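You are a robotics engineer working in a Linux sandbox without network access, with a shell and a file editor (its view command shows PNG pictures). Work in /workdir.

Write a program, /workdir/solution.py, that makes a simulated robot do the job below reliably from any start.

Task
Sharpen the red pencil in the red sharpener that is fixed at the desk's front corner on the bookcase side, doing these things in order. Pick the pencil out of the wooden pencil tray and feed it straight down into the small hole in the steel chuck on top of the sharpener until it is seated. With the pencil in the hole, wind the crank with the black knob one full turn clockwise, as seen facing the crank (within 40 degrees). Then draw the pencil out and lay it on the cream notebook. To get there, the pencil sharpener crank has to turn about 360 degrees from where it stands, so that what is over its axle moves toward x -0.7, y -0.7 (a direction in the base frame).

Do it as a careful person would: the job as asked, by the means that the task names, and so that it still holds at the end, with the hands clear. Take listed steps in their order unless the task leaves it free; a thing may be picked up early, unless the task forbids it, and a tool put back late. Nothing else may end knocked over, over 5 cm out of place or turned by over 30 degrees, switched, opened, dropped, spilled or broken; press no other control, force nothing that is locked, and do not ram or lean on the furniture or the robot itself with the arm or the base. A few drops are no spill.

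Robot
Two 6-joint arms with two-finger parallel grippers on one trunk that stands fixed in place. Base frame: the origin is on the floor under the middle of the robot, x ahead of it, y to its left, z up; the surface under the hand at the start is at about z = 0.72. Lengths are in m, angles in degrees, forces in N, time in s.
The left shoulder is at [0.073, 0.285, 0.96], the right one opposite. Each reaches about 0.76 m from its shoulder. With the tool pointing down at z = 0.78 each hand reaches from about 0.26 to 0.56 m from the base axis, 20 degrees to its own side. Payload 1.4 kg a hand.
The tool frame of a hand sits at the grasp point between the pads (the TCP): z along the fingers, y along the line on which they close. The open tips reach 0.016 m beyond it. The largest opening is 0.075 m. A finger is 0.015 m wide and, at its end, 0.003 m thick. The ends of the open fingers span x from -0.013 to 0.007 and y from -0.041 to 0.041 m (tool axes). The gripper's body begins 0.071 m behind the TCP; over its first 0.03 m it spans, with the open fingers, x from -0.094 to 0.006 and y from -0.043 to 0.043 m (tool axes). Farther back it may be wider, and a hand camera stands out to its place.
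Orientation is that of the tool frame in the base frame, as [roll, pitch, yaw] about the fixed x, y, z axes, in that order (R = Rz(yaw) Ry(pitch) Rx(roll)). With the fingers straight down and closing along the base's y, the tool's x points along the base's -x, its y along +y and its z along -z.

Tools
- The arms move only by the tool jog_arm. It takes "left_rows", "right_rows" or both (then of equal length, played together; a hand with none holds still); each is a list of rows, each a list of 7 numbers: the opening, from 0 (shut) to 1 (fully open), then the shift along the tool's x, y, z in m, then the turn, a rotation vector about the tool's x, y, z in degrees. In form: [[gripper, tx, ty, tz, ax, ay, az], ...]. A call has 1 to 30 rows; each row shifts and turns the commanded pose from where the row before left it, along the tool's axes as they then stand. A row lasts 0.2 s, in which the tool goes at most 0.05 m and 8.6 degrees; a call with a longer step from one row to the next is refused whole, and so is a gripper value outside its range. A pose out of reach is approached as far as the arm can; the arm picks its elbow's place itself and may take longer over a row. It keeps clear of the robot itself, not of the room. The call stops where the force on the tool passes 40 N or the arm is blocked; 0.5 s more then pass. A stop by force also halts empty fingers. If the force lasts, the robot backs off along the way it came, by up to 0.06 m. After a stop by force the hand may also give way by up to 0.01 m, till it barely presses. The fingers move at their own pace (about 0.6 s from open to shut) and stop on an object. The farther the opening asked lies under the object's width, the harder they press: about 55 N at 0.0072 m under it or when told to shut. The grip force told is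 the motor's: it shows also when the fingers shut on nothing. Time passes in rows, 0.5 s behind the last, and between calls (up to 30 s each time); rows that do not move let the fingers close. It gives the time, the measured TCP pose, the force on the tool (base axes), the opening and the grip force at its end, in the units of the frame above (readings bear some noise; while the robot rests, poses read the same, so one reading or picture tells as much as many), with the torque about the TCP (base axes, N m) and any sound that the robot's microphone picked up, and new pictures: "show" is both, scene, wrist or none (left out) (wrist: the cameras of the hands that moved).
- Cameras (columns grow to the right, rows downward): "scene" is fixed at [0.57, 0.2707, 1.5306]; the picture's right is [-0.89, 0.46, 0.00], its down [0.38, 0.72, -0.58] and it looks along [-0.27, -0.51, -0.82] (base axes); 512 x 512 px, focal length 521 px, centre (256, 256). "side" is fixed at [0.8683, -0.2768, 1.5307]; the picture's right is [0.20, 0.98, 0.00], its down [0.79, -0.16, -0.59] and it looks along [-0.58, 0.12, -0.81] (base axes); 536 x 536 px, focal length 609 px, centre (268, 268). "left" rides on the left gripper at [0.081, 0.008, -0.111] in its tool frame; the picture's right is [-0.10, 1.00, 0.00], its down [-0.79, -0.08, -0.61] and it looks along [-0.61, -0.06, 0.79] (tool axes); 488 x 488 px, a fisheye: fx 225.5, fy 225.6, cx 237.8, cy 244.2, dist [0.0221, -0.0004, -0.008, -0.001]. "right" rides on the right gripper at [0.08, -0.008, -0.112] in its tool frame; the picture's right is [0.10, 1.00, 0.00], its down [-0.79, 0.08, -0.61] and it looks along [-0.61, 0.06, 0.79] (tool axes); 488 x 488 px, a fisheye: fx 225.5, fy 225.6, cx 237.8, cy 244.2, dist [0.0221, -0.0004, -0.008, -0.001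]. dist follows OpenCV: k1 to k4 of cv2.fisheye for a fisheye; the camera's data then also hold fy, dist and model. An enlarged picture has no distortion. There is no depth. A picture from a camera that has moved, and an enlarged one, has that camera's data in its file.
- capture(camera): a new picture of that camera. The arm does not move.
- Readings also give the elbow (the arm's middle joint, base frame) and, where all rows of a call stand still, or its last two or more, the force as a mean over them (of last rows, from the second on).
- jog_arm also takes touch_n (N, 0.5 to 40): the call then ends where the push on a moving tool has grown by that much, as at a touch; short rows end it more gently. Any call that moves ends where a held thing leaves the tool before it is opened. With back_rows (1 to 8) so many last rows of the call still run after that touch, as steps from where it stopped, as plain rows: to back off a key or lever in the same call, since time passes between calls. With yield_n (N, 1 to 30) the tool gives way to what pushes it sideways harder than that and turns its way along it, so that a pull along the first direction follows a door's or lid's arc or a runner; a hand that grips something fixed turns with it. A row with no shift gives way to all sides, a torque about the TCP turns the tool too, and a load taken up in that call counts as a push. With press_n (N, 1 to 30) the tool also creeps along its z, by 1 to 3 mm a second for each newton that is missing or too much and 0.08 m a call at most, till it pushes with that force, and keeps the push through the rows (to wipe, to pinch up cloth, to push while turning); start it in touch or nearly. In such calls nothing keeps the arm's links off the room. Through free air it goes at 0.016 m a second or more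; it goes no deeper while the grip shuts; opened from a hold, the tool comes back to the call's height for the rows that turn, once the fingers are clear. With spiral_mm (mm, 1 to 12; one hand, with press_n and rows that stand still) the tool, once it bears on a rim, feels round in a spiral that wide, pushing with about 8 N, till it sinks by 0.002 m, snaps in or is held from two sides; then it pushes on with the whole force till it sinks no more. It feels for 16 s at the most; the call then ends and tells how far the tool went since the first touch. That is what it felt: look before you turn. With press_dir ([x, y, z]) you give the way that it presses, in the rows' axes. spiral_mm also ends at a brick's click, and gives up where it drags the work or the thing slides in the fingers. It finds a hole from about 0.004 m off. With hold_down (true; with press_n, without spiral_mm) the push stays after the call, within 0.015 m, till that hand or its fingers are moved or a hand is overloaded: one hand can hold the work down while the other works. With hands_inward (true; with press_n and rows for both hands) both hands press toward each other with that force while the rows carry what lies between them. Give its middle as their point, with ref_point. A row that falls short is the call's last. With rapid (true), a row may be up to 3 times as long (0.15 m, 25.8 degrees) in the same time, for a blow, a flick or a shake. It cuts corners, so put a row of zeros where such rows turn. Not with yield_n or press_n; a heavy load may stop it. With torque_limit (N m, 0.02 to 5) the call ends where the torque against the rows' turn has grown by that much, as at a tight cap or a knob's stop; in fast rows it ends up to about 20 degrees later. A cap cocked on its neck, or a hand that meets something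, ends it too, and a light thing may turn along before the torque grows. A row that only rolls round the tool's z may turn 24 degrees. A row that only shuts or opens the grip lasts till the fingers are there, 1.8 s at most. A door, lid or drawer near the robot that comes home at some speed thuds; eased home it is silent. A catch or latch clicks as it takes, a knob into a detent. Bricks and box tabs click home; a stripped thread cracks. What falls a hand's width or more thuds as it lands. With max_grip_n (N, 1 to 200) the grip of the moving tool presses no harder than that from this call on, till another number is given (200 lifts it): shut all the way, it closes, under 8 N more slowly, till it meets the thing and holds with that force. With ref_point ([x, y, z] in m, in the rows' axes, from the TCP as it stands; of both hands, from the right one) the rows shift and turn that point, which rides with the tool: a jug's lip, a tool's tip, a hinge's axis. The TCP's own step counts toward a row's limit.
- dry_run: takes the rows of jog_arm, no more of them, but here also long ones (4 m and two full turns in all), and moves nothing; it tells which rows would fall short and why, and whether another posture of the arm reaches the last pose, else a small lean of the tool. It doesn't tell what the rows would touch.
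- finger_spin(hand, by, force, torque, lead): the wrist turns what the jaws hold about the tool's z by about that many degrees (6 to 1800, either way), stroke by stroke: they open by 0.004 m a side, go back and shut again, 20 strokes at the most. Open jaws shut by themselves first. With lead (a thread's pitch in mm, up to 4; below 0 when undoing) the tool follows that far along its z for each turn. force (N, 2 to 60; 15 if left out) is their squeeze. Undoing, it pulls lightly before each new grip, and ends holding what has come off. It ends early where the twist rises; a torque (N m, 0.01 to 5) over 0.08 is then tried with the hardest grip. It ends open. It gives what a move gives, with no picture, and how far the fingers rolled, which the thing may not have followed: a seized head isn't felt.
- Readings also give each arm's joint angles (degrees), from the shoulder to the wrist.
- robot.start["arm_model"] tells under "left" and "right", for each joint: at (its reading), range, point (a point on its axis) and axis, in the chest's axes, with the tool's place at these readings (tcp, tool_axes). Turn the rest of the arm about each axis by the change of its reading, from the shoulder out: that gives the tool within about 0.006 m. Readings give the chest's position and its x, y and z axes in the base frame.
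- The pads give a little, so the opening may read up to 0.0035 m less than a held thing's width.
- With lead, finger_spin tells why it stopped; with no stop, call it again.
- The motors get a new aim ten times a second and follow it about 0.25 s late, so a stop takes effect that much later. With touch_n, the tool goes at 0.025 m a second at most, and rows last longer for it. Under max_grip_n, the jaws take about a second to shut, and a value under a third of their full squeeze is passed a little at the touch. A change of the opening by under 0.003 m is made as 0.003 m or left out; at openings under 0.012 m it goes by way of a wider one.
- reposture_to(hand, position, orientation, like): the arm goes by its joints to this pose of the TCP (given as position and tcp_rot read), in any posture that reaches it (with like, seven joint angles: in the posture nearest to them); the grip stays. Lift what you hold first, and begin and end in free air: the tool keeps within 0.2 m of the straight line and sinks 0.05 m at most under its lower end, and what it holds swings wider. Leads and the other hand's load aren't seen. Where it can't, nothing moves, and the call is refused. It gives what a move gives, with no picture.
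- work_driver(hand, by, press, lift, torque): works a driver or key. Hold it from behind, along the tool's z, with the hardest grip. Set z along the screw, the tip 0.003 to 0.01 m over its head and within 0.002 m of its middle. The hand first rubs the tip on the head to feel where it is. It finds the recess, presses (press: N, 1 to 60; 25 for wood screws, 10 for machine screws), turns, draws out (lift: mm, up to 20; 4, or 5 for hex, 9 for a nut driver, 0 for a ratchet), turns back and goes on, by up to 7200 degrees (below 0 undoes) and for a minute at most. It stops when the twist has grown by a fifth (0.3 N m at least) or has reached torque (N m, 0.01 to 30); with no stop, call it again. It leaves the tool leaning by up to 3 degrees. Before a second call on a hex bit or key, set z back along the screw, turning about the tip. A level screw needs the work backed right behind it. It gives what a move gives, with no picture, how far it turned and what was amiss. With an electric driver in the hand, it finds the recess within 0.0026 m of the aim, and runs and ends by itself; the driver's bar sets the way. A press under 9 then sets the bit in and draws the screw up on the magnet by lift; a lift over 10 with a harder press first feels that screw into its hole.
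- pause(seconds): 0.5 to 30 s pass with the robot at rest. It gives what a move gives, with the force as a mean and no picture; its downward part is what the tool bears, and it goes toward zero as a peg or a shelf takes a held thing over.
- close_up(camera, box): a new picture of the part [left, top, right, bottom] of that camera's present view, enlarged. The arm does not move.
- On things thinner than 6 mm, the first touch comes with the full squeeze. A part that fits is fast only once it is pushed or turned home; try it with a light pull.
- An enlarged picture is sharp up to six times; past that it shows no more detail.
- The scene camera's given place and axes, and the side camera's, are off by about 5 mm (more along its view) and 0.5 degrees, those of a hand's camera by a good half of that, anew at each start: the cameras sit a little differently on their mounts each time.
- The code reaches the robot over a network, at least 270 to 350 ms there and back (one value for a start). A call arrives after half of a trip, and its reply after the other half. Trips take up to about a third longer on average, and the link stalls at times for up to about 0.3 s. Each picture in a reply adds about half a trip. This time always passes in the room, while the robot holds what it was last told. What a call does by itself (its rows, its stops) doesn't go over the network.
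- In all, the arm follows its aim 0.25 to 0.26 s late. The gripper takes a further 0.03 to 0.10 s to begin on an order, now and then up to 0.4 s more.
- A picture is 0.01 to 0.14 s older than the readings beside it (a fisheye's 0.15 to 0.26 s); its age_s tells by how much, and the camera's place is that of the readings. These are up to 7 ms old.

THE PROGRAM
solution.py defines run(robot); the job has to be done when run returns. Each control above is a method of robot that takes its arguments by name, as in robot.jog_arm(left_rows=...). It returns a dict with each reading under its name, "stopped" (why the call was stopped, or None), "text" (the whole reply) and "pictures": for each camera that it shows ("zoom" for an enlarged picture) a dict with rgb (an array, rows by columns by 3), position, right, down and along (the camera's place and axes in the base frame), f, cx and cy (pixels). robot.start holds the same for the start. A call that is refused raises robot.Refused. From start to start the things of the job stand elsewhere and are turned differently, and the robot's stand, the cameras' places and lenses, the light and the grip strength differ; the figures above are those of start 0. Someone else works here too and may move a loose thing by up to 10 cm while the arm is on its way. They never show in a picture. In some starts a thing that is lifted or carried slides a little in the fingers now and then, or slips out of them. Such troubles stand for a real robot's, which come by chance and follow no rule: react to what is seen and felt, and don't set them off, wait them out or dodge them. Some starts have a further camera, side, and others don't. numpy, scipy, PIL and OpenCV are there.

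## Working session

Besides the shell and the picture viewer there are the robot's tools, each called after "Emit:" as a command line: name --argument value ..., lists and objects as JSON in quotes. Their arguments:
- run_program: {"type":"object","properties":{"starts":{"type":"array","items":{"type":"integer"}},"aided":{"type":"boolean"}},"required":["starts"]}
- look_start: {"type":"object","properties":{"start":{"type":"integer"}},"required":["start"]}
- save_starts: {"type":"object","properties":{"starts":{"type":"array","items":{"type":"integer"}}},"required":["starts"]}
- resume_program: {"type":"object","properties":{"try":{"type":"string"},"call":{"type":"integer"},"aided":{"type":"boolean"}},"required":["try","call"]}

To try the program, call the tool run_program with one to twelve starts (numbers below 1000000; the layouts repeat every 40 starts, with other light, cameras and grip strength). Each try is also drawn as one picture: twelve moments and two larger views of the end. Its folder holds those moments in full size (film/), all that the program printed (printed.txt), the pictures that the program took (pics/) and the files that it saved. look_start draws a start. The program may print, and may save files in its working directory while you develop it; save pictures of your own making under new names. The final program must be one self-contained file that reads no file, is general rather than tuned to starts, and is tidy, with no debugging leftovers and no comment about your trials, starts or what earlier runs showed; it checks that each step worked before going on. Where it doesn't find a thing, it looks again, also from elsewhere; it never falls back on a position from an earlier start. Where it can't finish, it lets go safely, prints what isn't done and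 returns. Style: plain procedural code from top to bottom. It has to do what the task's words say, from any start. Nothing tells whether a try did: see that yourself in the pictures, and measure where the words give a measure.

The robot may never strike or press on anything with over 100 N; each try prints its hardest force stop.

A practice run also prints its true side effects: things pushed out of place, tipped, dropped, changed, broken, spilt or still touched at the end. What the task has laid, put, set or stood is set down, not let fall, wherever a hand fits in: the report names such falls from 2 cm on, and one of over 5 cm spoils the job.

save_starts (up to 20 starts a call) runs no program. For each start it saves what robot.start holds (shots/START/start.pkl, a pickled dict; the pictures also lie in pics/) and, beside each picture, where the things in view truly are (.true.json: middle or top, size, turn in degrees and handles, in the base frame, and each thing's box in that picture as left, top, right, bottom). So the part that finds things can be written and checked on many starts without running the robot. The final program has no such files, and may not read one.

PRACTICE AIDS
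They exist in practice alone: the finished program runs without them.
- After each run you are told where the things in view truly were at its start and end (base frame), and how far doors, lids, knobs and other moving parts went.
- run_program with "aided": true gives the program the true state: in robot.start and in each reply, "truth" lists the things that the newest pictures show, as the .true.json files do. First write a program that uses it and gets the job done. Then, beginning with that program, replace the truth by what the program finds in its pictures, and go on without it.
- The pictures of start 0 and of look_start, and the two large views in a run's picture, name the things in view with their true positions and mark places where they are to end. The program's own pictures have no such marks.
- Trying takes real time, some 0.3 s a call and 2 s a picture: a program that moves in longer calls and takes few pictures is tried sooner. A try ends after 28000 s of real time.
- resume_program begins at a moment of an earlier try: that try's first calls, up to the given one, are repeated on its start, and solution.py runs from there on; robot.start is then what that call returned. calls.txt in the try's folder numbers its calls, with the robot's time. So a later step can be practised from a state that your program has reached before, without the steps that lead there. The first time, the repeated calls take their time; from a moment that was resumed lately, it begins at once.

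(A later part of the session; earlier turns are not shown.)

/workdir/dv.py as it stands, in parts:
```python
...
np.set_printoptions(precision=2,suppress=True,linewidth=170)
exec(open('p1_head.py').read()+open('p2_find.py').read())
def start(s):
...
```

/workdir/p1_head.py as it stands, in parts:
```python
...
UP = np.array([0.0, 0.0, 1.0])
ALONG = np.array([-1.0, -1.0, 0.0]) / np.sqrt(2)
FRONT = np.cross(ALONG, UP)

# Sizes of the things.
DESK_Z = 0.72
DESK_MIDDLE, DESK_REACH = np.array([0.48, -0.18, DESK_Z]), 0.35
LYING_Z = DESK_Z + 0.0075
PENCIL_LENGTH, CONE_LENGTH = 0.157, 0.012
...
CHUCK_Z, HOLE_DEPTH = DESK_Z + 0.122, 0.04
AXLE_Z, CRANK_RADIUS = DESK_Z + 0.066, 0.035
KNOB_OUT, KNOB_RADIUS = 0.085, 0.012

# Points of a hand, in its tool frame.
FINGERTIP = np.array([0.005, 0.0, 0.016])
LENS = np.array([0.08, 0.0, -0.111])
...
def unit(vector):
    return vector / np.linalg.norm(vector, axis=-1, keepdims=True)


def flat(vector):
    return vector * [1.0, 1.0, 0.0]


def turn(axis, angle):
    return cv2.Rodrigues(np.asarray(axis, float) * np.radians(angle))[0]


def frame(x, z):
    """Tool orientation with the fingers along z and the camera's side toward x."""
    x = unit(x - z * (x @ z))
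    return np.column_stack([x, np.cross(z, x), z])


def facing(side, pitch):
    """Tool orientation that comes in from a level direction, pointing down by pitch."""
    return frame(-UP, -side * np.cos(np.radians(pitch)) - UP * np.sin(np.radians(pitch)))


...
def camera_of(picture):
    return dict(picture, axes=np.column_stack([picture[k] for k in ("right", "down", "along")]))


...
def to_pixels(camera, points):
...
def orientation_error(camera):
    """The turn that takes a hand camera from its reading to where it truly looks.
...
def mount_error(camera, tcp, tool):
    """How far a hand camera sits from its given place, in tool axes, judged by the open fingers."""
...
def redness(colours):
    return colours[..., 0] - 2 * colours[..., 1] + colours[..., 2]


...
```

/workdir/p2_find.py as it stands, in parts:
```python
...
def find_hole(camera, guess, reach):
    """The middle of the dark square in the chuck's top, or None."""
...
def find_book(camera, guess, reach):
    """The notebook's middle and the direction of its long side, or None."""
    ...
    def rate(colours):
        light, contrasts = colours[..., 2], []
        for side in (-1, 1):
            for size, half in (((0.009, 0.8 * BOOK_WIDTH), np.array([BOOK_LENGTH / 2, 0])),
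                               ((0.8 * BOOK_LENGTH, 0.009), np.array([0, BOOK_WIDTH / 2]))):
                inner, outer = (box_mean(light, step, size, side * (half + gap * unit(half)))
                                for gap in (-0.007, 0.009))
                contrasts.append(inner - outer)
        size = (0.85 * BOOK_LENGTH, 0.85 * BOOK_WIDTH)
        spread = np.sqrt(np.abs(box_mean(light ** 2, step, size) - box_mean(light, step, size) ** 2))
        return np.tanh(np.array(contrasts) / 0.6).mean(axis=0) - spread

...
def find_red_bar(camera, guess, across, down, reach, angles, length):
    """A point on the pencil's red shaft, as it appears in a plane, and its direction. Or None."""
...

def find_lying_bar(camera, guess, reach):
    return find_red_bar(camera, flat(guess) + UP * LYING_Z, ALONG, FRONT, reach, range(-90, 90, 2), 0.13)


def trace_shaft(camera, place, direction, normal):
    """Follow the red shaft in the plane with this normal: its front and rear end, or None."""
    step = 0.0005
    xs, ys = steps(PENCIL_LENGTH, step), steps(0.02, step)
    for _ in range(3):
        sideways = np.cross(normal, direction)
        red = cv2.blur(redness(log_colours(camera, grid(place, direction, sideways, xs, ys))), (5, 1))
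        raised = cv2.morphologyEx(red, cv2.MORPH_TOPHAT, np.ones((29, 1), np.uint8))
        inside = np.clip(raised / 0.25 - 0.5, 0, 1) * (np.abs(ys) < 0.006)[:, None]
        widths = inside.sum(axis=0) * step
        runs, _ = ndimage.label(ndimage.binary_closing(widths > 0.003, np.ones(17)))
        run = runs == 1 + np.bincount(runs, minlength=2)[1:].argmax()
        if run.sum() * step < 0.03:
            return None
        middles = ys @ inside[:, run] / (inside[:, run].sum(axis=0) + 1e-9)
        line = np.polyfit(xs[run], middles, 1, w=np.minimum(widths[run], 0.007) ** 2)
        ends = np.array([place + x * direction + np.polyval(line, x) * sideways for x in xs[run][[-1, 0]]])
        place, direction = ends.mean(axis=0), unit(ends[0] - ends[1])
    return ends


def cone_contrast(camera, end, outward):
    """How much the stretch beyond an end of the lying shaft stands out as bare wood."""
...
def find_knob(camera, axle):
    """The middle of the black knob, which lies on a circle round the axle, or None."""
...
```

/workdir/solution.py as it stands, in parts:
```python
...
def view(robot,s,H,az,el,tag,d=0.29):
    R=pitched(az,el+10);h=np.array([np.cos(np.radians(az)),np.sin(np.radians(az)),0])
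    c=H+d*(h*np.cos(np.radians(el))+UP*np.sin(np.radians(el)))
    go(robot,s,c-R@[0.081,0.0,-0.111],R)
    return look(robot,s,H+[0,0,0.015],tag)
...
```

```bash
cd /workdir && python3 - <<'E'
f=open('p2_find.py').read()
f=f.replace('''        light, contrasts = colours[..., 2], []
''','''        light, contrasts = colours[..., 2], []
        on_pencil = cv2.dilate(redness(colours), np.ones((3, 3))) > 0.5
        light = np.where(on_pencil, ndimage.grey_closing(light, 9), light)
''')
a=f.index('def find_lying_bar');b=f.index('def trace_shaft')
f=f[:a]+f[b:]
open('p2_find.py','w').write(f)
h=open('p1_head.py').read()
h=h.replace('''# Points of a hand''','''# How far from its point the pencil is held: for picking up, for feeding and for drawing out.
PICK_HOLD, FEED_HOLD, DRAW_HOLD = 0.048, 0.118, 0.1

# Places in the robot's reach: where the hands meet, and where the right one looks round from.
MEETING = np.array([0.42, -0.14, 0.9])
LOOKOUTS = np.array([[0.38, -0.36, 1.0], [0.38, -0.14, 1.02], [0.26, -0.42, 1.0]])

# Points of a hand''')
h=h.replace('''FRONT = np.cross(ALONG, UP)
''','''FRONT = np.cross(ALONG, UP)
TOOL_X, TOOL_Y, TOOL_Z = np.eye(3)
''')
open('p1_head.py','w').write(h)
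E
cat > p3_move.py <<'E'


# -------------------------------------------------------------------------------- moving

def pose(rig, side):
    """Where a hand is and how it is truly turned."""
    read = Rotation.from_euler("xyz", rig[side + "_tcp_rot"], degrees=True).as_matrix()
    return np.array(rig[side + "_position"]), rig["error"][side] @ read


def reaches(rig, side, position, tool):
    """Whether the arm gets to this pose with some room left in every joint."""
    model, moving = rig["arm_model"][side], [0, 1, 3, 4, 5, 6]
    chest, chest_axes = np.array(rig["chest position"]), np.array(rig["chest axes"]).T
    wanted = rig["error"][side].T @ tool
    low, high = (np.array(model["range"])[moving] + [4, -4]).T
    low[2] = max(low[2], 32)  # a nearly straight elbow tracks badly

    def misfit(angles):
        place, axes = np.array(model["tcp"]), np.array(model["tool_axes"]).T
        for joint, angle in zip(moving[::-1], angles[::-1]):
            spin, point = turn(model["axis"][joint], angle - model["at"][joint]), model["point"][joint]
            place, axes = point + spin @ (place - point), spin @ axes
        return np.r_[chest + chest_axes @ place - position, 0.2 * (chest_axes @ axes - wanted).ravel()]

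    start = np.clip(np.array(rig[side + "_joint angles"])[moving], low, high)
    return np.abs(least_squares(misfit, start, bounds=(low, high), max_nfev=40).fun).max() < 0.001


def holds(rig, side):
    return rig["opening"][side] == 0 and 0.003 < rig[side + "_gripper_width"] < 0.0105


def follow(rig, side, poses, **options):
    """Take a hand through these poses. True where a touch that was asked for ended the move."""
    rows = []
    for (start, tool), (end, next_tool) in zip(poses, poses[1:]):
        shift = tool.T @ rig["error"][side] @ (end - start)
        spin = Rotation.from_matrix(tool.T @ next_tool).as_rotvec(degrees=True)
        rows.append([rig["opening"][side]] + shift.tolist() + spin.tolist())
    for first in range(0, len(rows), 30):
        rig.update(rig["robot"].jog_arm(**{side + "_rows": rows[first:first + 30]}, **options))
        if rig["holder"] == side and not holds(rig, side):
            rig["holder"] = None
            raise RuntimeError(f"the pencil left the {side} hand")
        if rig["stopped"] and "touch_n" in options:
            return True
        if rig["stopped"]:
            raise RuntimeError(rig["stopped"])
    return False


def move(rig, side, position, tool, within=0.015, pace=0.03, **options):
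    """Go straight to a pose, and make up for the soft joints till the hand is within that of it."""
    for attempt in range(6):
        start, start_tool = pose(rig, side)
        spin = Rotation.from_matrix(start_tool.T @ tool).as_rotvec(degrees=True)
        distance, angle = np.linalg.norm(position - start), np.linalg.norm(spin)
        if attempt and distance < within and angle < 1 + 150 * within:
            return False
        shares = np.linspace(0, 1, 2 + int(max(distance / pace, angle / 7)))
        poses = [(start + share * (position - start), start_tool @ turn(spin, share)) for share in shares]
        if follow(rig, side, poses, **options):
            return True
    if np.linalg.norm(position - pose(rig, side)[0]) > within + 0.01:
        raise RuntimeError(f"the {side} hand does not get to its place")
    return False


def shift(rig, side, offset, **options):
    position, tool = pose(rig, side)
    return move(rig, side, position + offset, tool, **options)


def back_off(rig, side, distance):
    shift(rig, side, -distance * pose(rig, side)[1][:, 2], pace=0.015)


def grip(rig, side, opening, **options):
    rig["opening"][side] = opening
    if rig["holder"] == side:
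        rig["holder"] = None
    follow(rig, side, [pose(rig, side)] * 2, **options)


def take_pencil(rig, side, point, direction):
    """Shut a hand on the pencil, which has its point there, and note how it sits in the hand."""
    grip(rig, side, 0, max_grip_n=200)
    if not holds(rig, side):
        raise RuntimeError(f"the {side} hand missed the pencil")
    rig["holder"] = side
    note_pencil(rig, point, direction)


def note_pencil(rig, point, direction):
    position, tool = pose(rig, rig["holder"])
    rig["held"] = (tool.T @ (point - position), tool.T @ direction)


def held_pencil(rig):
    """The held pencil's point and direction."""
    position, tool = pose(rig, rig["holder"])
    return position + tool @ rig["held"][0], tool @ rig["held"][1]


def carrying_pose(rig, point, direction, like):
    """The pose, turned about like that, which gives the held pencil this point and direction."""
    tool = Rotation.align_vectors(direction, like @ rig["held"][1])[0].as_matrix() @ like
    return point - tool @ rig["held"][0], tool


# ------------------------------------------------------------------------------- looking

def true_camera(rig, name, picture):
    camera = dict(camera_of(picture), name=name)
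    if name in rig["error"]:
        (tcp, tool), error = pose(rig, name), rig["error"][name]
        camera["position"] = tcp + error @ (camera["position"] - tcp) + tool @ rig["mount"][name]
        camera["axes"] = error @ camera["axes"]
    return camera


def look(rig, name):
    """A new picture. From a hand's camera it also tells how that hand is truly turned."""
    picture = rig["robot"].capture(camera=name)["pictures"][name]
    if name in rig["error"]:
        rig["error"][name] = orientation_error(camera_of(picture))
    return true_camera(rig, name, picture)


def enlarge(rig, camera, points):
    """A new, enlarged picture of the part of a camera's view that holds these points."""
    pixels, size = to_pixels(camera, np.array(points)), len(camera["rgb"])
    half = np.clip(np.ptp(pixels, axis=0).max() / 2 + 15, size / 12, size / 2)
    middle = np.clip((pixels.min(axis=0) + pixels.max(axis=0)) / 2, half, size - half)
    box = [int(edge) for edge in (*(middle - half), *(middle + half))]
    reply = rig["robot"].close_up(camera=camera["name"], box=box)
    return true_camera(rig, camera["name"], reply["pictures"]["zoom"])


def views(rig):
    """Pictures to search in: the fixed cameras', then the right hand's from above the desk."""
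    for name in rig["fixed"]:
        yield look(rig, name)
    for place in LOOKOUTS:
        rise(rig, "right")
        move(rig, "right", place, frame(ALONG, -UP))
        yield look(rig, "right")
        yield look(rig, "scene")


def rise(rig, side):
    """Lift a hand above the things on the desk."""
    position, _ = pose(rig, side)
    if position[2] < 0.86:
        inward = unit(flat(np.array(rig[side + "_elbow"]) - position))
        shift(rig, side, (0.88 - position[2]) * (UP + 0.3 * inward))


def spot_lying_pencil(rig, camera, guess, reach):
    """The lying pencil's point and the direction that it points in, or None."""
    bar = find_red_bar(camera, flat(guess) + UP * LYING_Z, ALONG, FRONT, reach, range(-90, 90, 2), 0.13)
    if bar is None:
        return None
    place, direction = bar
    camera = enlarge(rig, camera, [place + 0.11 * direction, place - 0.11 * direction])
    ends = trace_shaft(camera, place, direction, UP)
    if ends is None or np.linalg.norm(ends[0] - ends[1]) < 0.11:
        return None
    direction = unit(ends[0] - ends[1])
    front, rear = cone_contrast(camera, ends[0], direction), cone_contrast(camera, ends[1], -direction)
    if rear > front:
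        ends, direction = ends[::-1], -direction
    return ends[0] + CONE_LENGTH * direction, direction


def spot_held_shaft(camera, place, direction, length):
    """The front and rear end of a shaft that is in the air about there, or None."""
    sideways = unit(np.cross(camera["position"] - place, direction))
    bar = find_red_bar(camera, place, direction, sideways, 0.025, np.arange(-20, 21), length)
    return None if bar is None else trace_shaft(camera, *bar, np.cross(direction, sideways))
E
cat > p4_steps.py <<'E'


# ----------------------------------------------------------------- picking and laying down

def above(rig, place, direction):
    """A pose from which the right hand's camera sees all of a thing that lies there."""
    for lean in (0, 10, 20, 30, 40):
        for heading in (direction, ALONG):
            tool = frame(heading, -UP) @ turn(TOOL_Y, -lean)
            position = flat(place) - heading * (0.02 - 0.005 * lean) + UP * 0.89
            if reaches(rig, "right", position, tool):
                return position, tool
    raise RuntimeError("the right hand cannot look from there")


def locate_pencil(rig):
    """Find the lying pencil, and end with the right hand above it."""
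    for camera in views(rig):
        pencil = spot_lying_pencil(rig, camera, DESK_MIDDLE, DESK_REACH)
        for _ in range(3):
            if pencil is None:
                break
            middle = pencil[0] - PENCIL_LENGTH / 2 * pencil[1]
            rise(rig, "right")
            move(rig, "right", *above(rig, middle, pencil[1] * np.sign(pencil[1] @ ALONG)))
            pencil = spot_lying_pencil(rig, look(rig, "right"), middle, 0.13)
            if pencil and np.linalg.norm(pencil[0] - PENCIL_LENGTH / 2 * pencil[1] - middle) < 0.04:
                return pencil
    raise RuntimeError("the pencil is not to be seen")


def picking_tilt(rig, spot, direction):
    """How the right hand leans and rolls from straight down to reach a spot of the pencil."""
    for roll, lean in itertools.product((0, 10, -10, 20, -20), (20, 25, 30, 35, 40, 10, 0)):
        tilt = turn(TOOL_X, roll) @ turn(TOOL_Y, -lean)
        tool = frame(direction, -UP) @ tilt
        if all(reaches(rig, "right", spot + UP * height - tool @ FINGERTIP, tool) for height in (-0.01, 0.04)):
            return tilt
    return None


def pick_up(rig):
    """Pick the lying pencil up with the right fingertips."""
    grip(rig, "right", 1.0)
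    point, direction = locate_pencil(rig)
    spot = point - PICK_HOLD * direction
    tilt = picking_tilt(rig, spot, direction)
    if tilt is None:
        raise RuntimeError("the pencil is out of reach")
    rig["opening"]["right"] = 0.23
    for height, within in ((0.045, 0.005), (0.018, 0.0015), (0.015, 0.001), (0.015, 0.001)):
        tool = frame(direction, -UP) @ tilt
        move(rig, "right", spot + UP * height - tool @ FINGERTIP, tool, within)
        camera = enlarge(rig, look(rig, "right"), [spot + 0.06 * direction, spot - 0.03 * direction])
        bar = find_red_bar(camera, spot + 0.01 * direction, direction, np.cross(UP, direction),
                           0.015, np.arange(-8, 9), 0.05)
        ends = bar and trace_shaft(camera, *bar, UP)
        if ends is None or np.linalg.norm(ends[0] + CONE_LENGTH * direction - point) > 0.025:
            raise RuntimeError("the pencil is no longer where it was")
        direction = unit(ends[0] - ends[1])
        point = ends[0] + CONE_LENGTH * direction
        spot = point - PICK_HOLD * direction
        position, tool = pose(rig, "right")
        if height < 0.02 and abs((position + tool @ FINGERTIP - spot) @ np.cross(UP, direction)) < 0.0015:
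            break
    if not move(rig, "right", spot - 0.025 * UP - tool @ FINGERTIP, tool, pace=0.003, touch_n=6):
        raise RuntimeError("the fingertips found nothing under the pencil")
    position, tool = pose(rig, "right")
    take_pencil(rig, "right", position + tool @ FINGERTIP + 0.003 * UP + PICK_HOLD * direction, direction)
    shift(rig, "right", 0.04 * UP, pace=0.01)
    rise(rig, "right")


def put_down(rig, middle, directions):
    """Set the held pencil down with its middle there, in the first direction that the arm allows."""
    side, chuck = rig["holder"], rig["hole"]
    for roll, direction in itertools.product((0, 10, -10, 20, -20, 30, -30), directions):
        like = frame(direction, -UP) @ turn(TOOL_X, roll)
        position, tool = carrying_pose(rig, middle + PENCIL_LENGTH / 2 * direction, direction, like)
        body = position + np.outer(np.linspace(-0.07, 0.09, 5), tool[:, 0]) - 0.09 * tool[:, 2]
        if (np.linalg.norm(flat(body - chuck), axis=1).min() > 0.09
                and all(reaches(rig, side, position + UP * height, tool) for height in (0.0, 0.05))):
            break
    else:
        raise RuntimeError("the place for the pencil is out of reach")
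    move(rig, side, flat(position) + UP * max(pose(rig, side)[0][2] - 0.03, position[2] + 0.05), tool)
    move(rig, side, position + 0.025 * UP, tool, 0.004)
    if not move(rig, side, position - 0.025 * UP, tool, pace=0.003, touch_n=5):
        raise RuntimeError("the pencil found nothing to rest on")
    grip(rig, side, 0.3)
    shift(rig, side, 0.04 * UP, pace=0.01)
    rise(rig, side)


# ------------------------------------------------------------------------------- feeding

def hand_over(rig):
    """Pass the pencil from the right hand to the left, which takes it near its rear end."""
    like = frame(ALONG, -UP)
    move(rig, "right", *carrying_pose(rig, MEETING + PICK_HOLD * ALONG, ALONG, like), 0.005)
    look(rig, "right")
    point, direction = held_pencil(rig)
    inward = -facing(FRONT, 25)[:, 2]
    rig["opening"]["left"] = 0.7
    for distance, within in ((0.08, 0.01), (0.03, 0.004), (0.0, 0.002)):
        tool = frame(direction, unit(-inward + direction * (direction @ inward))) @ turn(TOOL_Y, 30)
        move(rig, "left", point - FEED_HOLD * direction - distance * tool[:, 2], tool, within)
        if distance:
            ends = spot_held_shaft(look(rig, "left"), point - 0.1 * direction, direction, 0.07)
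            if ends is None:
                raise RuntimeError("the left hand does not see the pencil")
            direction = unit(ends[0] - ends[1])
            point = ends[1] + PENCIL_LENGTH * direction
    take_pencil(rig, "left", point, direction)
    grip(rig, "right", 0.4)
    back_off(rig, "right", 0.07)


def watch_chuck(rig):
    """Bring the right hand's camera to look down on the chuck, and find the hole in its view."""
    side = turn(UP, 15) @ ALONG
    tool = facing(side, 48)
    rig["opening"]["right"] = 1.0
    move(rig, "right", rig["hole"] + 0.23 * side + 0.18 * UP - tool @ LENS, tool)
    camera = look(rig, "right")
    hole = find_hole(enlarge(rig, camera, [rig["hole"] + 0.04 * UP, rig["hole"] - 0.04 * UP]), rig["hole"], 0.03)
    if hole is None:
        rig["hole"] = None
        raise RuntimeError("the right hand does not see the hole")
    rig["hole"] = hole
    return camera


def aim_pencil(rig, cameras, holes):
    """Measure the pencil in the left hand against the hole. Returns how far off its point is.

    Each hand's camera sees the pencil beside the hole, so its own place hardly matters.
    """
    point, direction = held_pencil(rig)
    normals, offsets, rays = [], [], []
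    for name, camera in cameras.items():
        guess = point + holes[name] - holes["left"]
        camera = enlarge(rig, camera, [holes[name] - 0.02 * UP, guess - 0.07 * direction])
        ends = spot_held_shaft(camera, guess - 0.045 * direction, direction, 0.05)
        if name == "left":
            holes[name] = find_hole(camera, holes[name], 0.015)
        if ends is None or holes[name] is None:
            raise RuntimeError(f"the {name} hand does not see the pencil and the hole")
        normals.append(unit(np.cross(*(ends - camera["position"]))))
        offsets.append(normals[-1] @ (ends[0] - holes[name]))
        rays.append((camera["position"] - holes[name], ends[0] - camera["position"]))
    direction = unit(np.cross(*normals))
    direction *= -np.sign(direction[2])
    foot = np.linalg.solve(normals + [UP], offsets + [0.0])
    runs = [np.linalg.lstsq(np.column_stack([direction, -ray]), lens - foot, rcond=None)[0][0] for lens, ray in rays]
    offset = foot + (np.mean(runs) + CONE_LENGTH) * direction
    note_pencil(rig, holes["left"] + offset, direction)
    return np.linalg.norm(flat(offset))


def insert(rig):
    """Feed the pencil in the left hand straight down into the hole, and let go of it."""
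    like = facing(FRONT, 30)
    move(rig, "left", *carrying_pose(rig, rig["hole"] + 0.05 * UP, -UP, like))
    cameras = {"right": watch_chuck(rig)}
    holes = {"right": rig["hole"], "left": rig["hole"]}
    for height, within in ((0.03, 0.004), (0.018, 0.001), (0.014, 0.0007), (0.012, 0.0007), (0.012, 0.0007)):
        move(rig, "left", *carrying_pose(rig, holes["left"] + height * UP, -UP, like), within)
        cameras["left"] = look(rig, "left")
        if aim_pencil(rig, cameras, holes) < 0.001 and height < 0.02:
            break
    rig["hole by left"] = holes["left"]
    for height in (0.005, -0.004, -0.015, -HOLE_DEPTH - 0.025):
        position, tool = carrying_pose(rig, holes["left"] + height * UP, -UP, like)
        if move(rig, "left", position, tool, 0.0015 if height > 0 else 0.015, pace=0.003, touch_n=8):
            break
    if abs(CHUCK_Z - HOLE_DEPTH - held_pencil(rig)[0][2]) > 0.008:
        raise RuntimeError("the pencil did not seat")
    grip(rig, "left", 0.5)
    shift(rig, "left", 0.09 * FRONT, pace=0.015)


def pencil_stands(rig, camera):
    """Whether the right hand's camera sees the pencil stand seated in the chuck."""
    ends = spot_held_shaft(camera, rig["hole"] + 0.05 * UP, -UP, 0.07)
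    return ends is not None and abs(ends[1][2] - (CHUCK_Z - HOLE_DEPTH + PENCIL_LENGTH)) < 0.012


def feed_pencil(rig):
    if rig["hole"] is None:
        rig["hole"] = next((hole for hole in map(find_sharpener, views(rig)) if hole is not None), None)
        if rig["hole"] is None:
            raise RuntimeError("the sharpener is not to be seen")
    if rig["holder"] is None:
        pick_up(rig)
    if rig["holder"] == "right":
        hand_over(rig)
    insert(rig)
    if not pencil_stands(rig, look(rig, "right")):
        raise RuntimeError("the pencil does not stand in the chuck")


# ------------------------------------------------------------------------------ cranking

def spoke(angle):
    """From the axle to the knob, at an angle that grows clockwise as seen facing the crank."""
    return CRANK_RADIUS * turn(FRONT, -angle) @ ALONG


def spot_knob(rig, axle):
    """Look at the crank from the front. Returns the crank's angle and where the knob is."""
    rig["opening"]["left"] = 1.0
    move(rig, "left", axle + 0.065 * FRONT + 0.07 * UP, facing(FRONT, 30))
    camera = enlarge(rig, look(rig, "left"), [axle + 1.5 * spoke(angle) for angle in range(0, 360, 90)])
    knob = find_knob(camera, axle)
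    if knob is None:
        raise RuntimeError("the knob is not to be seen")
    return np.degrees(np.arctan2((axle - knob) @ UP, (knob - axle) @ ALONG)), knob


def stroke(rig, knob, angle, sweep):
    """Take the knob and carry it round by up to half a turn, the hand rolling with it."""
    for pitch in (25, 30, 35, 40):
        poses = [(knob - spoke(angle) + spoke(angle + done), facing(FRONT, pitch) @ turn(TOOL_Z, done - sweep / 2))
                 for done in np.linspace(0, sweep, 31)]
        if all(reaches(rig, "left", *step) for step in poses[::10]):
            break
    position, tool = poses[0]
    rig["opening"]["left"] = 0.65
    move(rig, "left", position - 0.06 * tool[:, 2], tool, 0.006)
    move(rig, "left", position, tool, 0.002, pace=0.012)
    grip(rig, "left", 0, max_grip_n=10)
    if abs(rig["left_gripper_width"] - 2 * KNOB_RADIUS) < 0.006:
        follow(rig, "left", poses)
    grip(rig, "left", 0.8, max_grip_n=200)
    back_off(rig, "left", 0.06)


def wind_crank(rig):
    axle = flat(rig["hole by left"]) + UP * AXLE_Z + KNOB_OUT * FRONT
    for _ in range(6):
        angle, knob = spot_knob(rig, axle)
        rig["turned"] += (angle - rig.get("angle", angle) + 90) % 360 - 90
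        rig["angle"] = angle
        if rig["turned"] > 345:
            return
        stroke(rig, knob, angle, min(360 - rig["turned"], 185))
    raise RuntimeError("the crank does not come round")


# ---------------------------------------------------------------- drawing out and laying

def draw_out(rig):
    """Take the standing pencil with the right hand and lift it clear of the chuck."""
    point, tool = rig["hole"] - HOLE_DEPTH * UP, facing(ALONG, 0)
    spot = point + DRAW_HOLD * UP
    rig["opening"]["right"] = 0.5
    move(rig, "right", spot - tool @ [0, 0, 0.06], tool, 0.005)
    ends = spot_held_shaft(look(rig, "right"), spot - 0.02 * UP, -UP, 0.06)
    if ends is None:
        raise RuntimeError("the right hand does not see the pencil")
    direction = unit(ends[0] - ends[1])
    spot = ends[0] + direction * (spot - ends[0])[2] / direction[2]
    move(rig, "right", spot - tool @ [0, 0, 0.007], tool, 0.002, pace=0.012)
    take_pencil(rig, "right", spot + DRAW_HOLD * direction, direction)
    position, tool = pose(rig, "right")
    for height in (0.02, 0.04, 0.07):
        move(rig, "right", position + height * UP, tool, pace=0.005)


def locate_book(rig):
    """Find the notebook, and end with the right hand above it. Also returns that hand's picture."""
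    for camera in views(rig):
        book = find_book(camera, DESK_MIDDLE, DESK_REACH)
        for _ in range(3):
            if book is None:
                break
            guess = book[0]
            move(rig, "right", *above(rig, guess, ALONG))
            camera = look(rig, "right")
            book = find_book(camera, guess, 0.12)
            if book and np.linalg.norm(book[0] - guess) < 0.04:
                return book[0], book[1], camera
    raise RuntimeError("the notebook is not to be seen")


def lay_pencil(rig):
    if rig["holder"] is None:
        if pencil_stands(rig, watch_chuck(rig)):
            draw_out(rig)
        else:
            pick_up(rig)
    middle, long_side, _ = locate_book(rig)
    directions = [sign * turn(UP, angle) @ long_side for angle in (30, -30, 15, -15, 0, 45, -45) for sign in (1, -1)]
    put_down(rig, middle + 0.004 * UP, [direction for direction in directions if direction @ ALONG > -0.1])
    rig["opening"]["right"] = 1.0
    middle, long_side, camera = locate_book(rig)
    pencil = spot_lying_pencil(rig, camera, middle, 0.1)
    if pencil is None:
        raise RuntimeError("the pencil is not to be seen on the notebook")
    offset = pencil[0] - PENCIL_LENGTH / 2 * pencil[1] - middle
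    if abs(offset @ long_side) > 0.035 or abs(offset @ np.cross(UP, long_side)) > 0.03:
        raise RuntimeError("the pencil lies off the notebook's middle")


# ------------------------------------------------------------------------------- the job

def set_up(robot):
    rig = dict(robot.start, robot=robot, holder=None, hole=None, turned=0.0, error={}, mount={}, opening={})
    rig["fixed"] = [name for name in ("scene", "side") if name in robot.start["pictures"]]
    for side in ("left", "right"):
        rig["error"][side], rig["opening"][side] = np.eye(3), 1.0
        camera = camera_of(robot.start["pictures"][side])
        rig["mount"][side] = mount_error(camera, *pose(rig, side))
        rig["error"][side] = orientation_error(camera)
    return rig


def get_clear(rig):
    """After trouble: take both hands away from what they were doing."""
    for side in ("right", "left"):
        if rig["holder"] == side:
            shift(rig, side, 0.05 * UP, pace=0.01)
        else:
            grip(rig, side, min(1.0, rig[side + "_gripper_width"] / 0.075 + 0.15), max_grip_n=200)
            back_off(rig, side, 0.05)


def run(robot):
    rig = set_up(robot)
    tasks = [("feeding the pencil into the sharpener", feed_pencil),
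             ("winding the crank", wind_crank),
             ("laying the pencil on the notebook", lay_pencil)]
    while tasks:
        name, task = tasks[0]
        for _ in range(2):
            try:
                task(rig)
                break
            except (RuntimeError, robot.Refused) as trouble:
                print(f"Trouble with {name}: {trouble}.")
                get_clear(rig)
        else:
            print("Not done: " + ", ".join(name for name, _ in tasks) + ".")
            return
        tasks.pop(0)
    print("Done: the pencil is sharpened and lies on the notebook.")
E
cat > p9_dev.py <<'E'


# ---- development only
import pickle, time as _time, traceback
np.set_printoptions(precision=4, suppress=True, linewidth=200)
_LOG = []; _S = {'depth': 0, 'truth': {}, 'rig': None}
def _fmt(x):
    if isinstance(x, dict): return '<%s>' % x.get('name', 'd')
    if isinstance(x, (tuple, list)): return '(' + ' '.join(_fmt(y) for y in x) + ')'
    if isinstance(x, np.ndarray): return np.array2string(x.round(4), separator=',').replace('\n', '').replace(' ', '') if x.size < 8 else '<arr>'
    if isinstance(x, (float, np.floating)): return '%.4g' % x
    return str(x)
def _say(*a): print('%6.1f' % _S.get('t', 0), '  ' * _S['depth'], *a)
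def _tr(name):
    t = _S['truth'].get(name)
    return '' if t is None else ' '.join(f'{k}={t[k]}' for k in ('centre', 'top', 'yaw', 'tilt', 'foot_top_z', 'now', 'handles') if k in t)
class _Proxy:
    def __init__(self, robot): self.r = robot; self.start = robot.start; self.Refused = robot.Refused; self.note(robot.start)
    def note(self, r):
        seen = set()
        for t in r.get('truth', []) or []:
            if t['name'] not in seen: _S['truth'][t['name']] = t; seen.add(t['name'])
        _S['t'] = r.get('time', _S.get('t', 0)); _S['fresh'] = 'pencil' in seen
    def __getattr__(self, n):
        def call(**k):
            r = getattr(self.r, n)(**k); self.note(r)
            if r.get('stopped') and 'touch_n' not in k or 'reach' in r['text']: _say('!!', r['text'][:260].replace('\n', ' | '))
            return r
        return call
def _wrap(name, show=None, step=False):
    f = globals()[name]
    def g(*a, **k):
        if step: _say('>', name); _S['depth'] += 1
        try: r = f(*a, **k)
        finally:
            if step: _S['depth'] -= 1
        if show: show(name, a, k, r)
        return r
    globals()[name] = g
def _finder(truth):
    def show(name, a, k, r):
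        _LOG.append((name, _S['t'], a, r, dict(_S['truth']))); _say(name, a[0].get('name'), _fmt(r), 'score %.2f' % _S.get('score', 0), '|', _tr(truth))
    return show
def _score(name, a, k, r): _S['score'] = r[0]
def _move(name, a, k, r):
    rig, side, p, R = a[:4]; q, Q = pose(rig, side)
    _say('move', side, _fmt(p), 'err', ((q - p) * 1000).round(1), '%.1fdeg' % np.degrees(Rotation.from_matrix(Q @ R.T).magnitude()), 'touch' if r else '', 'F', rig[side + '_contact_force'], 'w', rig[side + '_gripper_width'], 'q', np.delete(np.round(rig[side + '_joint angles']).astype(int), 2))
def _look(name, a, k, r):
    _LOG.append((name, _S['t'], (r,), None, dict(_S['truth'])))
    if a[1] in a[0]['error']: _say('look', a[1], 'E', Rotation.from_matrix(a[0]['error'][a[1]]).as_rotvec(degrees=True).round(1))
def _plain(name, a, k, r): _say(name, _fmt(r))
def _held(name, a, k, r): _say(name, _fmt(r), 'held', _fmt(held_pencil(a[0])), 'in tool', _fmt(a[0]['held']), '|', _tr('pencil'))
def _grip(name, a, k, r): _say('grip', a[1], a[2], a[0][a[1] + '_gripper_width'], a[0][a[1] + '_finger_force'], a[0][a[1] + '_contact_force'])
_wrap('best_match', _score)
for _n, _t in (('find_hole', 'sharpener hole'), ('find_book', 'stamp book'), ('find_red_bar', 'pencil'), ('trace_shaft', 'pencil'), ('find_knob', 'pencil sharpener crank')): _wrap(_n, _finder(_t))
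_wrap('move', _move); _wrap('look', _look); _wrap('grip', _grip); _wrap('aim_pencil', _held); _wrap('take_pencil', _held)
for _n in ('cone_contrast', 'mount_error', 'pencil_stands', 'spot_knob'): _wrap(_n, _plain)
for _n in ('pick_up', 'put_down', 'hand_over', 'insert', 'stroke', 'draw_out', 'locate_book', 'locate_pencil', 'get_clear', 'wind_crank'): _wrap(_n, step=True)
_run = run
def run(robot):
    try: _run(_Proxy(robot))
    except Exception: print(traceback.format_exc())
    finally: pickle.dump(_LOG, open('log.pkl', 'wb'))
E
cat > build.sh <<'E'
#!/bin/bash
cd /workdir; cat p1_head.py p2_find.py p3_move.py p4_steps.py > final.py
if [ "$1" = final ]; then cp final.py solution.py; else cat final.py p9_dev.py > solution.py; fi
python3 -m py_compile solution.py && wc -l final.py
E
chmod +x build.sh; ./build.sh; python3 - <<'E'
import sys;sys.path.insert(0,'/workdir')
import os;os.chdir('/workdir')
import final as F,pickle,types,numpy as np,time
st=pickle.load(open('shots/6/start.pkl','rb'))
rig=F.set_up(types.SimpleNamespace(start=st));print(rig['mount'])
t=time.time()
for P in ([0.524,-0.388],[0.58,-0.3],[0.647,-0.266],[0.632,-0.319],[0.603,-0.36]):
    P=np.r_[P,0.728]
    T=F.picking_tilt(rig,P+0.03*F.ALONG,F.ALONG);print(P,F.Rotation.from_matrix(T).as_rotvec(degrees=True).round(),F.above(rig,P,F.ALONG)[0],time.time()-t)
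for H in ([.481,0],[.516,.035],[.516,-.035],[.552,0],[.587,.035]):
    H=np.r_[H,0.842];ax=F.flat(H)+F.UP*F.AXLE_Z+F.KNOB_OUT*F.FRONT
    side=F.turn(F.UP,15)@F.ALONG;tool=F.facing(side,48)
    print(H,'watch',F.reaches(rig,'right',H+0.23*side+0.18*F.UP-tool@F.LENS,tool),'draw',[F.reaches(rig,'right',H+[0,0,z]+F.ALONG*d,F.facing(F.ALONG,0)) for z,d in ((.06,.06),(.06,0),(.13,0))],
      'ins',[F.reaches(rig,'left',H+[0,0,z]+F.FRONT*d,F.facing(F.FRONT,30)) for z,d in ((.17,0),(.07,0),(.07,.09))],'knobview',F.reaches(rig,'left',ax+0.065*F.FRONT+0.07*F.UP,F.facing(F.FRONT,30)),
      [[all(F.reaches(rig,'left',ax+F.spoke(a+t)-b*F.facing(F.FRONT,p)[:,2],F.facing(F.FRONT,p)@F.turn(F.TOOL_Z,t-92)) for t,b in ((0,.06),(0,0),(60,0),(120,0),(185,0),(185,.06))) for a in (0,180)] for p in (20,25,30,35)])
print(F.spoke(0),F.spoke(90))
E
```

```text
848 final.py
{'left': array([-0.00175,  0.00025,  0.0005 ]), 'right': array([-0.00375, -0.001  ,  0.0015 ])}
[ 0.524 -0.388  0.728] [  0. -20.   0.] [ 0.5027868 -0.4092132  0.89     ] 0.028868913650512695
[ 0.58  -0.3    0.728] [  0. -20.   0.] [ 0.5587868 -0.3212132  0.89     ] 0.05790305137634277
[ 0.647 -0.266  0.728] [  0. -20.   0.] [ 0.59043146 -0.32256854  0.89      ] 0.10704445838928223
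[ 0.632 -0.319  0.728] [  0. -20.   0.] [ 0.57543146 -0.37556854  0.89      ] 0.15190935134887695
[ 0.603 -0.36   0.728] [  0. -20.   0.] [ 0.54643146 -0.41656854  0.89      ] 0.19438815116882324
[0.481 0.    0.842] watch True draw [np.False_, np.True_, np.True_] ins [np.True_, np.True_, np.True_] knobview True [[False, False], [True, False], [True, True], [True, True]]
[0.516 0.035 0.842] watch True draw [np.True_, np.True_, np.True_] ins [np.True_, np.True_, np.True_] knobview True [[False, False], [True, True], [True, True], [True, True]]
[ 0.516 -0.035  0.842] watch True draw [np.False_, np.True_, np.True_] ins [np.True_, np.True_, np.True_] knobview True [[True, False], [True, True], [True, True], [True, True]]
[0.552 0.    0.842] watch True draw [np.True_, np.True_, np.True_] ins [np.True_, np.True_, np.True_] knobview True [[True, False], [True, True], [True, True], [True, True]]
[0.587 0.035 0.842] watch True draw [np.True_, np.True_, np.True_] ins [np.True_, np.True_, np.True_] knobview True [[True, True], [True, True], [True, True], [True, True]]
[-0.02474874 -0.02474874  0.        ] [-3.00633836e-18 -2.91637806e-18 -3.50000000e-02]
```

```bash
cd /workdir && python3 - <<'E'
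f=open('p4_steps.py').read()
f=f.replace('''    point, tool = rig["hole"] - HOLE_DEPTH * UP, facing(ALONG, 0)
    spot = point + DRAW_HOLD * UP
''','''    spot = rig["hole"] + (DRAW_HOLD - HOLE_DEPTH) * UP
    for pitch in (0, 5, 10, 15, 20):
        tool = facing(ALONG, pitch)
        if reaches(rig, "right", spot - tool @ [0, 0, 0.06], tool):
            break
''')
open('p4_steps.py','w').write(f)
E
./build.sh
```

```text
851 final.py
```

Emit:
run_program --starts '[6,0]' --aided true

```text
start 6: the program ran to its end; ended at 224 s after 173 calls; force stops 0; side effects: pencil was let fall 3 cm into its place; picture: runs/008_start6/film.png
truly, at the start (base frame, m): pencil middle [0.573, -0.268, 0.728], turned -135.0 degrees; sharpener hole top [0.516, 0.035, 0.802], turned -135.0 degrees; pencil sharpener crank middle [0.449, 0.067, 0.786], turned to 0.0 degrees (shut 0.0, open 360.0); stamp book middle [0.482, -0.178, 0.726], turned 124.0 degrees; music box lid middle [0.228, -0.468, 0.796], turned to -0.0 degrees (shut 0.0, open 100.0); alarm clock hour button middle [0.119, -0.552, 0.782], slid to -0.0 (shut 0.0, open 0.002); music box crank middle [0.166, -0.427, 0.758], turned to 0.1 degrees (shut 0.0, open 360.0); music box middle [0.23, -0.47, 0.755], turned -135.0 degrees; alarm clock minute button middle [0.091, -0.57, 0.782], slid to -0.0 (shut 0.0, open 0.002); snake plant middle [0.219, -0.686, 0.97], turned 45.0 degrees; alarm switch middle [0.058, -0.592, 0.787], slid to 0.0 (shut 0.0, open 0.016); alarm clock middle [0.081, -0.576, 0.75], turned -147.0 degrees; shavings drawer middle [0.504, 0.047, 0.74], slid to 0.0 (shut 0.0, open 0.051); coin purse middle [0.272, -0.301, 0.733]; desk calendar middle [0.487, -0.453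, 0.785], turned -135.0 degrees; receipt drawer middle [0.125, -0.496, 0.626], slid to 0.0 (shut 0.0, open 0.296)
truly, at the end (base frame, m): pencil middle [0.491, -0.172, 0.736], turned -28.0 degrees; sharpener hole top [0.516, 0.035, 0.802], turned -135.0 degrees; pencil sharpener crank middle [0.449, 0.067, 0.79], turned to 350.6 degrees (shut 0.0, open 360.0); stamp book middle [0.482, -0.178, 0.726], turned 124.0 degrees; shavings drawer middle [0.504, 0.047, 0.74], slid to 0.0 (shut 0.0, open 0.051); pencil middle [0.556, -0.252, 0.728], turned -137.0 degrees; pencil tray middle [0.572, -0.27, 0.726], turned 45.0 degrees; pencil middle [0.587, -0.283, 0.728], turned -135.0 degrees; guide book middle [0.725, -0.216, 0.815], turned -135.0 degrees; guide book middle [0.746, -0.195, 0.815], turned -135.0 degrees; letter drawer middle [0.437, -0.182, 0.624], slid to 0.0 (shut 0.0, open 0.296); guide book middle [0.767, -0.173, 0.815], turned -135.0 degrees; coin purse middle [0.272, -0.301, 0.733]; desk calendar middle [0.487, -0.453, 0.785], turned -135.0 degrees; music box lid middle [0.228, -0.468, 0.796], turned to -0.0 degrees (shut 0.0, open 100.0); music box middle [0.23, -0.47, 0.755], turned -135.0 degrees
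truly, parts that move: pencil sharpener crank turns from 0 (shut) to 360 (open) degrees: 0 at the start, 0 to 350.6 on the way, 350.6 at the end; music box lid turns from 0 (shut) to 100 (open) degrees: -0 at the start, -0 to -0 on the way, -0 at the end; alarm clock hour button slides from 0 (shut) to 2 (open) mm: -0 at the start, -0 to -0 on the way, -0 at the end; music box crank turns from 0 (shut) to 360 (open) degrees: 0.1 at the start, 0.1 to 0.1 on the way, 0.1 at the end; alarm clock minute button slides from 0 (shut) to 2 (open) mm: -0 at the start, -0 to -0 on the way, -0 at the end; alarm switch slides from 0 (shut) to 16 (open) mm: 0 at the start, 0 to 0 on the way, 0 at the end; shavings drawer slides from 0 (shut) to 51 (open) mm: 0 at the start, 0 to 0 on the way, 0 at the end; receipt drawer slides from 0 (shut) to 296 (open) mm: 0 at the start, 0 to 0 on the way, 0 at the end
,0.0442,0.9714] err [-3.1  0.7 -3.8] 0.6deg  F [0.5, 0.0, -3.4] w 0.0048 q [ 34  30 120 -62  78   2]
 202.9  > locate_book
 202.9    find_book scene None score 0.54 | centre=[0.482, -0.178, 0.726] yaw=124.0 tilt=0 foot_top_z=[0.72, 0.732]
 202.9    find_book side ([0.4746,-0.1728,0.732] [-0.7986,-0.6018,0.]) score 0.87 | centre=[0.482, -0.178, 0.726] yaw=124.0 tilt=0 foot_top_z=[0.72, 0.732]
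 208.2    move right [0.4887,-0.1587,0.89] err [ 1.8  5.  10.1] 1.5deg  F [-11.4, -3.4, -2.6] w 0.0048 q [ 20  54  44  80  87 -26]
 208.2    look right E [-2.   0.8  2.1]
 208.2    find_book right ([0.4824,-0.1782,0.732] [-0.7986,-0.6018,0.]) score 0.87 | centre=[0.482, -0.178, 0.726] yaw=124.0 tilt=0 foot_top_z=[0.72, 0.732]
 208.2  > put_down
 210.2    move right [0.4941,-0.1607,0.8701] err [ 0.8 -3.  -2.9] 0.5deg  F [7.3, 2.9, 1.1] w 0.0048 q [ 20  54  51  74  89 -40]
 212.9    move right [0.4941,-0.1607,0.768] err [ 0.2 -0.1  1.1] 0.2deg  F [0.2, 0.2, 1.6] w 0.0048 q [ 21  59  64  55  89 -40]
 214.8    move right [0.4941,-0.1607,0.718] err [-0.1 -0.6 41.8] 0.1deg touch F [0.1, -1.3, 0.0] w 0.0048 q [ 21  60  65  54  89 -40]
 216.0    grip right 0.3 0.0227 0.1 [-2.5, -0.4, -0.9]
 218.1    move right [0.4938,-0.1615,0.7995] err [-3.1 -1.6 -7.3] 1.1deg  F [-5.5, -1.4, -1.2] w 0.0227 q [ 21  57  62  60  89 -40]
 219.7    move right [0.4651,-0.1695,0.88] err [3.1 0.5 2.2] 0.8deg  F [4.5, 2.1, -1.1] w 0.0227 q [ 21  45  64  70  89 -40]
 219.7  > locate_book
 219.7    find_book scene None score 0.54 | centre=[0.482, -0.178, 0.726] yaw=124.0 tilt=0 foot_top_z=[0.72, 0.732]
 219.7    find_book side ([0.4767,-0.175,0.732] [-0.8387,-0.5446,0.]) score 0.87 | centre=[0.482, -0.178, 0.726] yaw=124.0 tilt=0 foot_top_z=[0.72, 0.732]
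 222.9    move right [0.4909,-0.1608,0.89] err [-1.8  1.8  8.3] 1.0deg  F [-9.8, -3.6, -2.7] w 0.075 q [ 20  53  46  79  88 -23]
 222.9    look right E [-2.1  0.9  2.2]
 222.9    find_book right ([0.4834,-0.1742,0.732] [-0.8387,-0.5446,0.]) score 0.92 | centre=[0.482, -0.178, 0.726] yaw=124.0 tilt=0 foot_top_z=[0.72, 0.732]
 222.9  find_red_bar right ([0.5019,-0.1533,0.7275] [-0.454,-0.891,0.]) score 1.00 | centre=[0.491, -0.172, 0.736] yaw=-28.0 tilt=90 foot_top_z=[0.73, 0.741]
 222.9  trace_shaft right [[0.4617,-0.2263,0.7275],[0.5314,-0.0923,0.7275]] score 1.00 | centre=[0.491, -0.172, 0.736] yaw=-28.0 tilt=90 foot_top_z=[0.73, 0.741]
 222.9  cone_contrast 0.2714
 222.9  cone_contrast -0.01912
Done: the pencil is sharpened and lies on the notebook.

start 0: the program ran to its end; ended at 47 s after 45 calls; force stops 0; side effects: none; picture: runs/008_start0/film.png
truly, at the start (base frame, m): pencil middle [0.56, -0.388, 0.728], turned -135.0 degrees; sharpener hole top [0.516, -0.035, 0.802], turned -135.0 degrees; pencil sharpener crank middle [0.449, -0.004, 0.786], turned to 0.0 degrees (shut 0.0, open 360.0); stamp book middle [0.452, -0.241, 0.726], turned 78.0 degrees; music box lid middle [0.228, -0.539, 0.796], turned to -0.0 degrees (shut 0.0, open 100.0); music box crank middle [0.166, -0.498, 0.758], turned to 0.1 degrees (shut 0.0, open 360.0); alarm clock hour button middle [0.119, -0.623, 0.782], slid to -0.0 (shut 0.0, open 0.002); music box middle [0.23, -0.541, 0.755], turned -135.0 degrees; alarm clock minute button middle [0.091, -0.64, 0.782], slid to -0.0 (shut 0.0, open 0.002); alarm switch middle [0.058, -0.662, 0.787], slid to 0.0 (shut 0.0, open 0.016); alarm clock middle [0.081, -0.647, 0.75], turned -147.0 degrees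; snake plant middle [0.219, -0.757, 0.97], turned 45.0 degrees; coin purse middle [0.272, -0.371, 0.733]; shavings drawer middle [0.504, -0.024, 0.74], slid to 0.0 (shut 0.0, open 0.051); desk calendar middle [0.474, -0.573, 0.785], turned -135.0 degrees; receipt drawer middle [0.125, -0.567, 0.626], slid to 0.0 (shut 0.0, open 0.296)
truly, at the end (base frame, m): pencil middle [0.559, -0.388, 0.728], turned -135.0 degrees; sharpener hole top [0.516, -0.035, 0.802], turned -135.0 degrees; pencil sharpener crank middle [0.449, -0.004, 0.786], turned to 0.0 degrees (shut 0.0, open 360.0); stamp book middle [0.452, -0.241, 0.726], turned 78.0 degrees; pencil tray middle [0.559, -0.389, 0.726], turned 45.0 degrees; pencil middle [0.545, -0.374, 0.728], turned -135.0 degrees; pencil middle [0.574, -0.402, 0.728], turned -135.0 degrees; desk calendar middle [0.474, -0.573, 0.785], turned -135.0 degrees; guide book middle [0.725, -0.287, 0.815], turned -135.0 degrees; coin purse middle [0.272, -0.371, 0.733]; letter drawer middle [0.437, -0.253, 0.624], slid to 0.0 (shut 0.0, open 0.296); guide book middle [0.746, -0.265, 0.815], turned -135.0 degrees; music box lid middle [0.228, -0.539, 0.796], turned to -0.0 degrees (shut 0.0, open 100.0); guide book middle [0.767, -0.244, 0.815], turned -135.0 degrees; music box middle [0.23, -0.541, 0.755], turned -135.0 degrees; shavings drawer middle [0.504, -0.024, 0.74], slid to 0.0 (shut 0.0, open 0.051)
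truly, parts that move: pencil sharpener crank turns from 0 (shut) to 360 (open) degrees: 0 at the start, 0 to 0 on the way, 0 at the end; music box lid turns from 0 (shut) to 100 (open) degrees: -0 at the start, -0 to -0 on the way, -0 at the end; music box crank turns from 0 (shut) to 360 (open) degrees: 0.1 at the start, 0.1 to 0.1 on the way, 0.1 at the end; alarm clock hour button slides from 0 (shut) to 2 (open) mm: -0 at the start, -0 to -0 on the way, -0 at the end; alarm clock minute button slides from 0 (shut) to 2 (open) mm: -0 at the start, -0 to -0 on the way, -0 at the end; alarm switch slides from 0 (shut) to 16 (open) mm: 0 at the start, 0 to 0 on the way, 0 at the end; shavings drawer slides from 0 (shut) to 51 (open) mm: 0 at the start, 0 to 0 on the way, 0 at the end; receipt drawer slides from 0 (shut) to 296 (open) mm: 0 at the start, 0 to 0 on the way, 0 at the end
0.4] | left_torque: [-0.18, -0.21, -0.02] | left_gripper_width: 0.0749 | left_finger_force: 0.0 | left_joint angles: [48.1, 25.7, 0.0, 65.3, 85.6, 90.
  46.1    !! time: 46.1 | left_position: [0.2793, 0.0073, 1.0109] | left_tcp_rot: [-177.8, 2.3, 179.9] | left_contact_force: [2.4, -1.8, 0.6] | left_torque: [-0.21, -0.18, -0.05] | left_gripper_width: 0.0749 | left_finger_force: 0.0 | left_joint angles: [48.1, 25.6, 0.0, 65.6, 85.6, 90.
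  47.1    !! time: 47.1 | left_position: [0.279, 0.0072, 1.011] | left_tcp_rot: [-177.8, 2.3, 179.8] | left_contact_force: [2.0, -1.6, -0.3] | left_torque: [-0.21, -0.13, -0.04] | left_gripper_width: 0.0749 | left_finger_force: 0.1 | left_joint angles: [48.2, 25.6, 0.0, 65.6, 85.6, 90.2
Traceback (most recent call last):
  File "solution.py", line 842, in run
    task(rig)
    ~~~~^^^^^
  File "solution.py", line 696, in feed_pencil
    pick_up(rig)
    ~~~~~~~^^^^^
  File "solution.py", line 885, in g
    try: r = f(*a, **k)
             ~^^^^^^^^^
  File "solution.py", line 570, in pick_up
    take_pencil(rig, "right", position + tool @ FINGERTIP + 0.003 * UP + PICK_HOLD * direction, direction)
    ~~~~~~~~~~~^^^^^^^^^^^^^^^^^^^^^^^^^^^^^^^^^^^^^^^^^^^^^^^^^^^^^^^^^^^^^^^^^^^^^^^^^^^^^^^^^^^^^^^^^^^
  File "solution.py", line 885, in g
    try: r = f(*a, **k)
             ~^^^^^^^^^
  File "solution.py", line 410, in take_pencil
    raise RuntimeError(f"the {side} hand missed the pencil")
RuntimeError: the right hand missed the pencil

During handling of the above exception, another exception occurred:

Traceback (most recent call last):
  File "solution.py", line 912, in run
    try: _run(_Proxy(robot))
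         ~~~~^^^^^^^^^^^^^^^
  File "solution.py", line 846, in run
    get_clear(rig)
    ~~~~~~~~~^^^^^
  File "solution.py", line 885, in g
    try: r = f(*a, **k)
             ~^^^^^^^^^
  File "solution.py", line 830, in get_clear
    back_off(rig, side, 0.05)
    ~~~~~~~~^^^^^^^^^^^^^^^^^
  File "solution.py", line 396, in back_off
    shift(rig, side, -distance * pose(rig, side)[1][:, 2], pace=0.015)
    ~~~~~^^^^^^^^^^^^^^^^^^^^^^^^^^^^^^^^^^^^^^^^^^^^^^^^^^^^^^^^^^^^^
  File "solution.py", line 392, in shift
    return move(rig, side, position + offset, tool, **options)
  File "solution.py", line 885, in g
    try: r = f(*a, **k)
             ~^^^^^^^^^
  File "solution.py", line 386, in move
    raise RuntimeError(f"the {side} hand does not get to its place")
RuntimeError: the left hand does not get to its place
```

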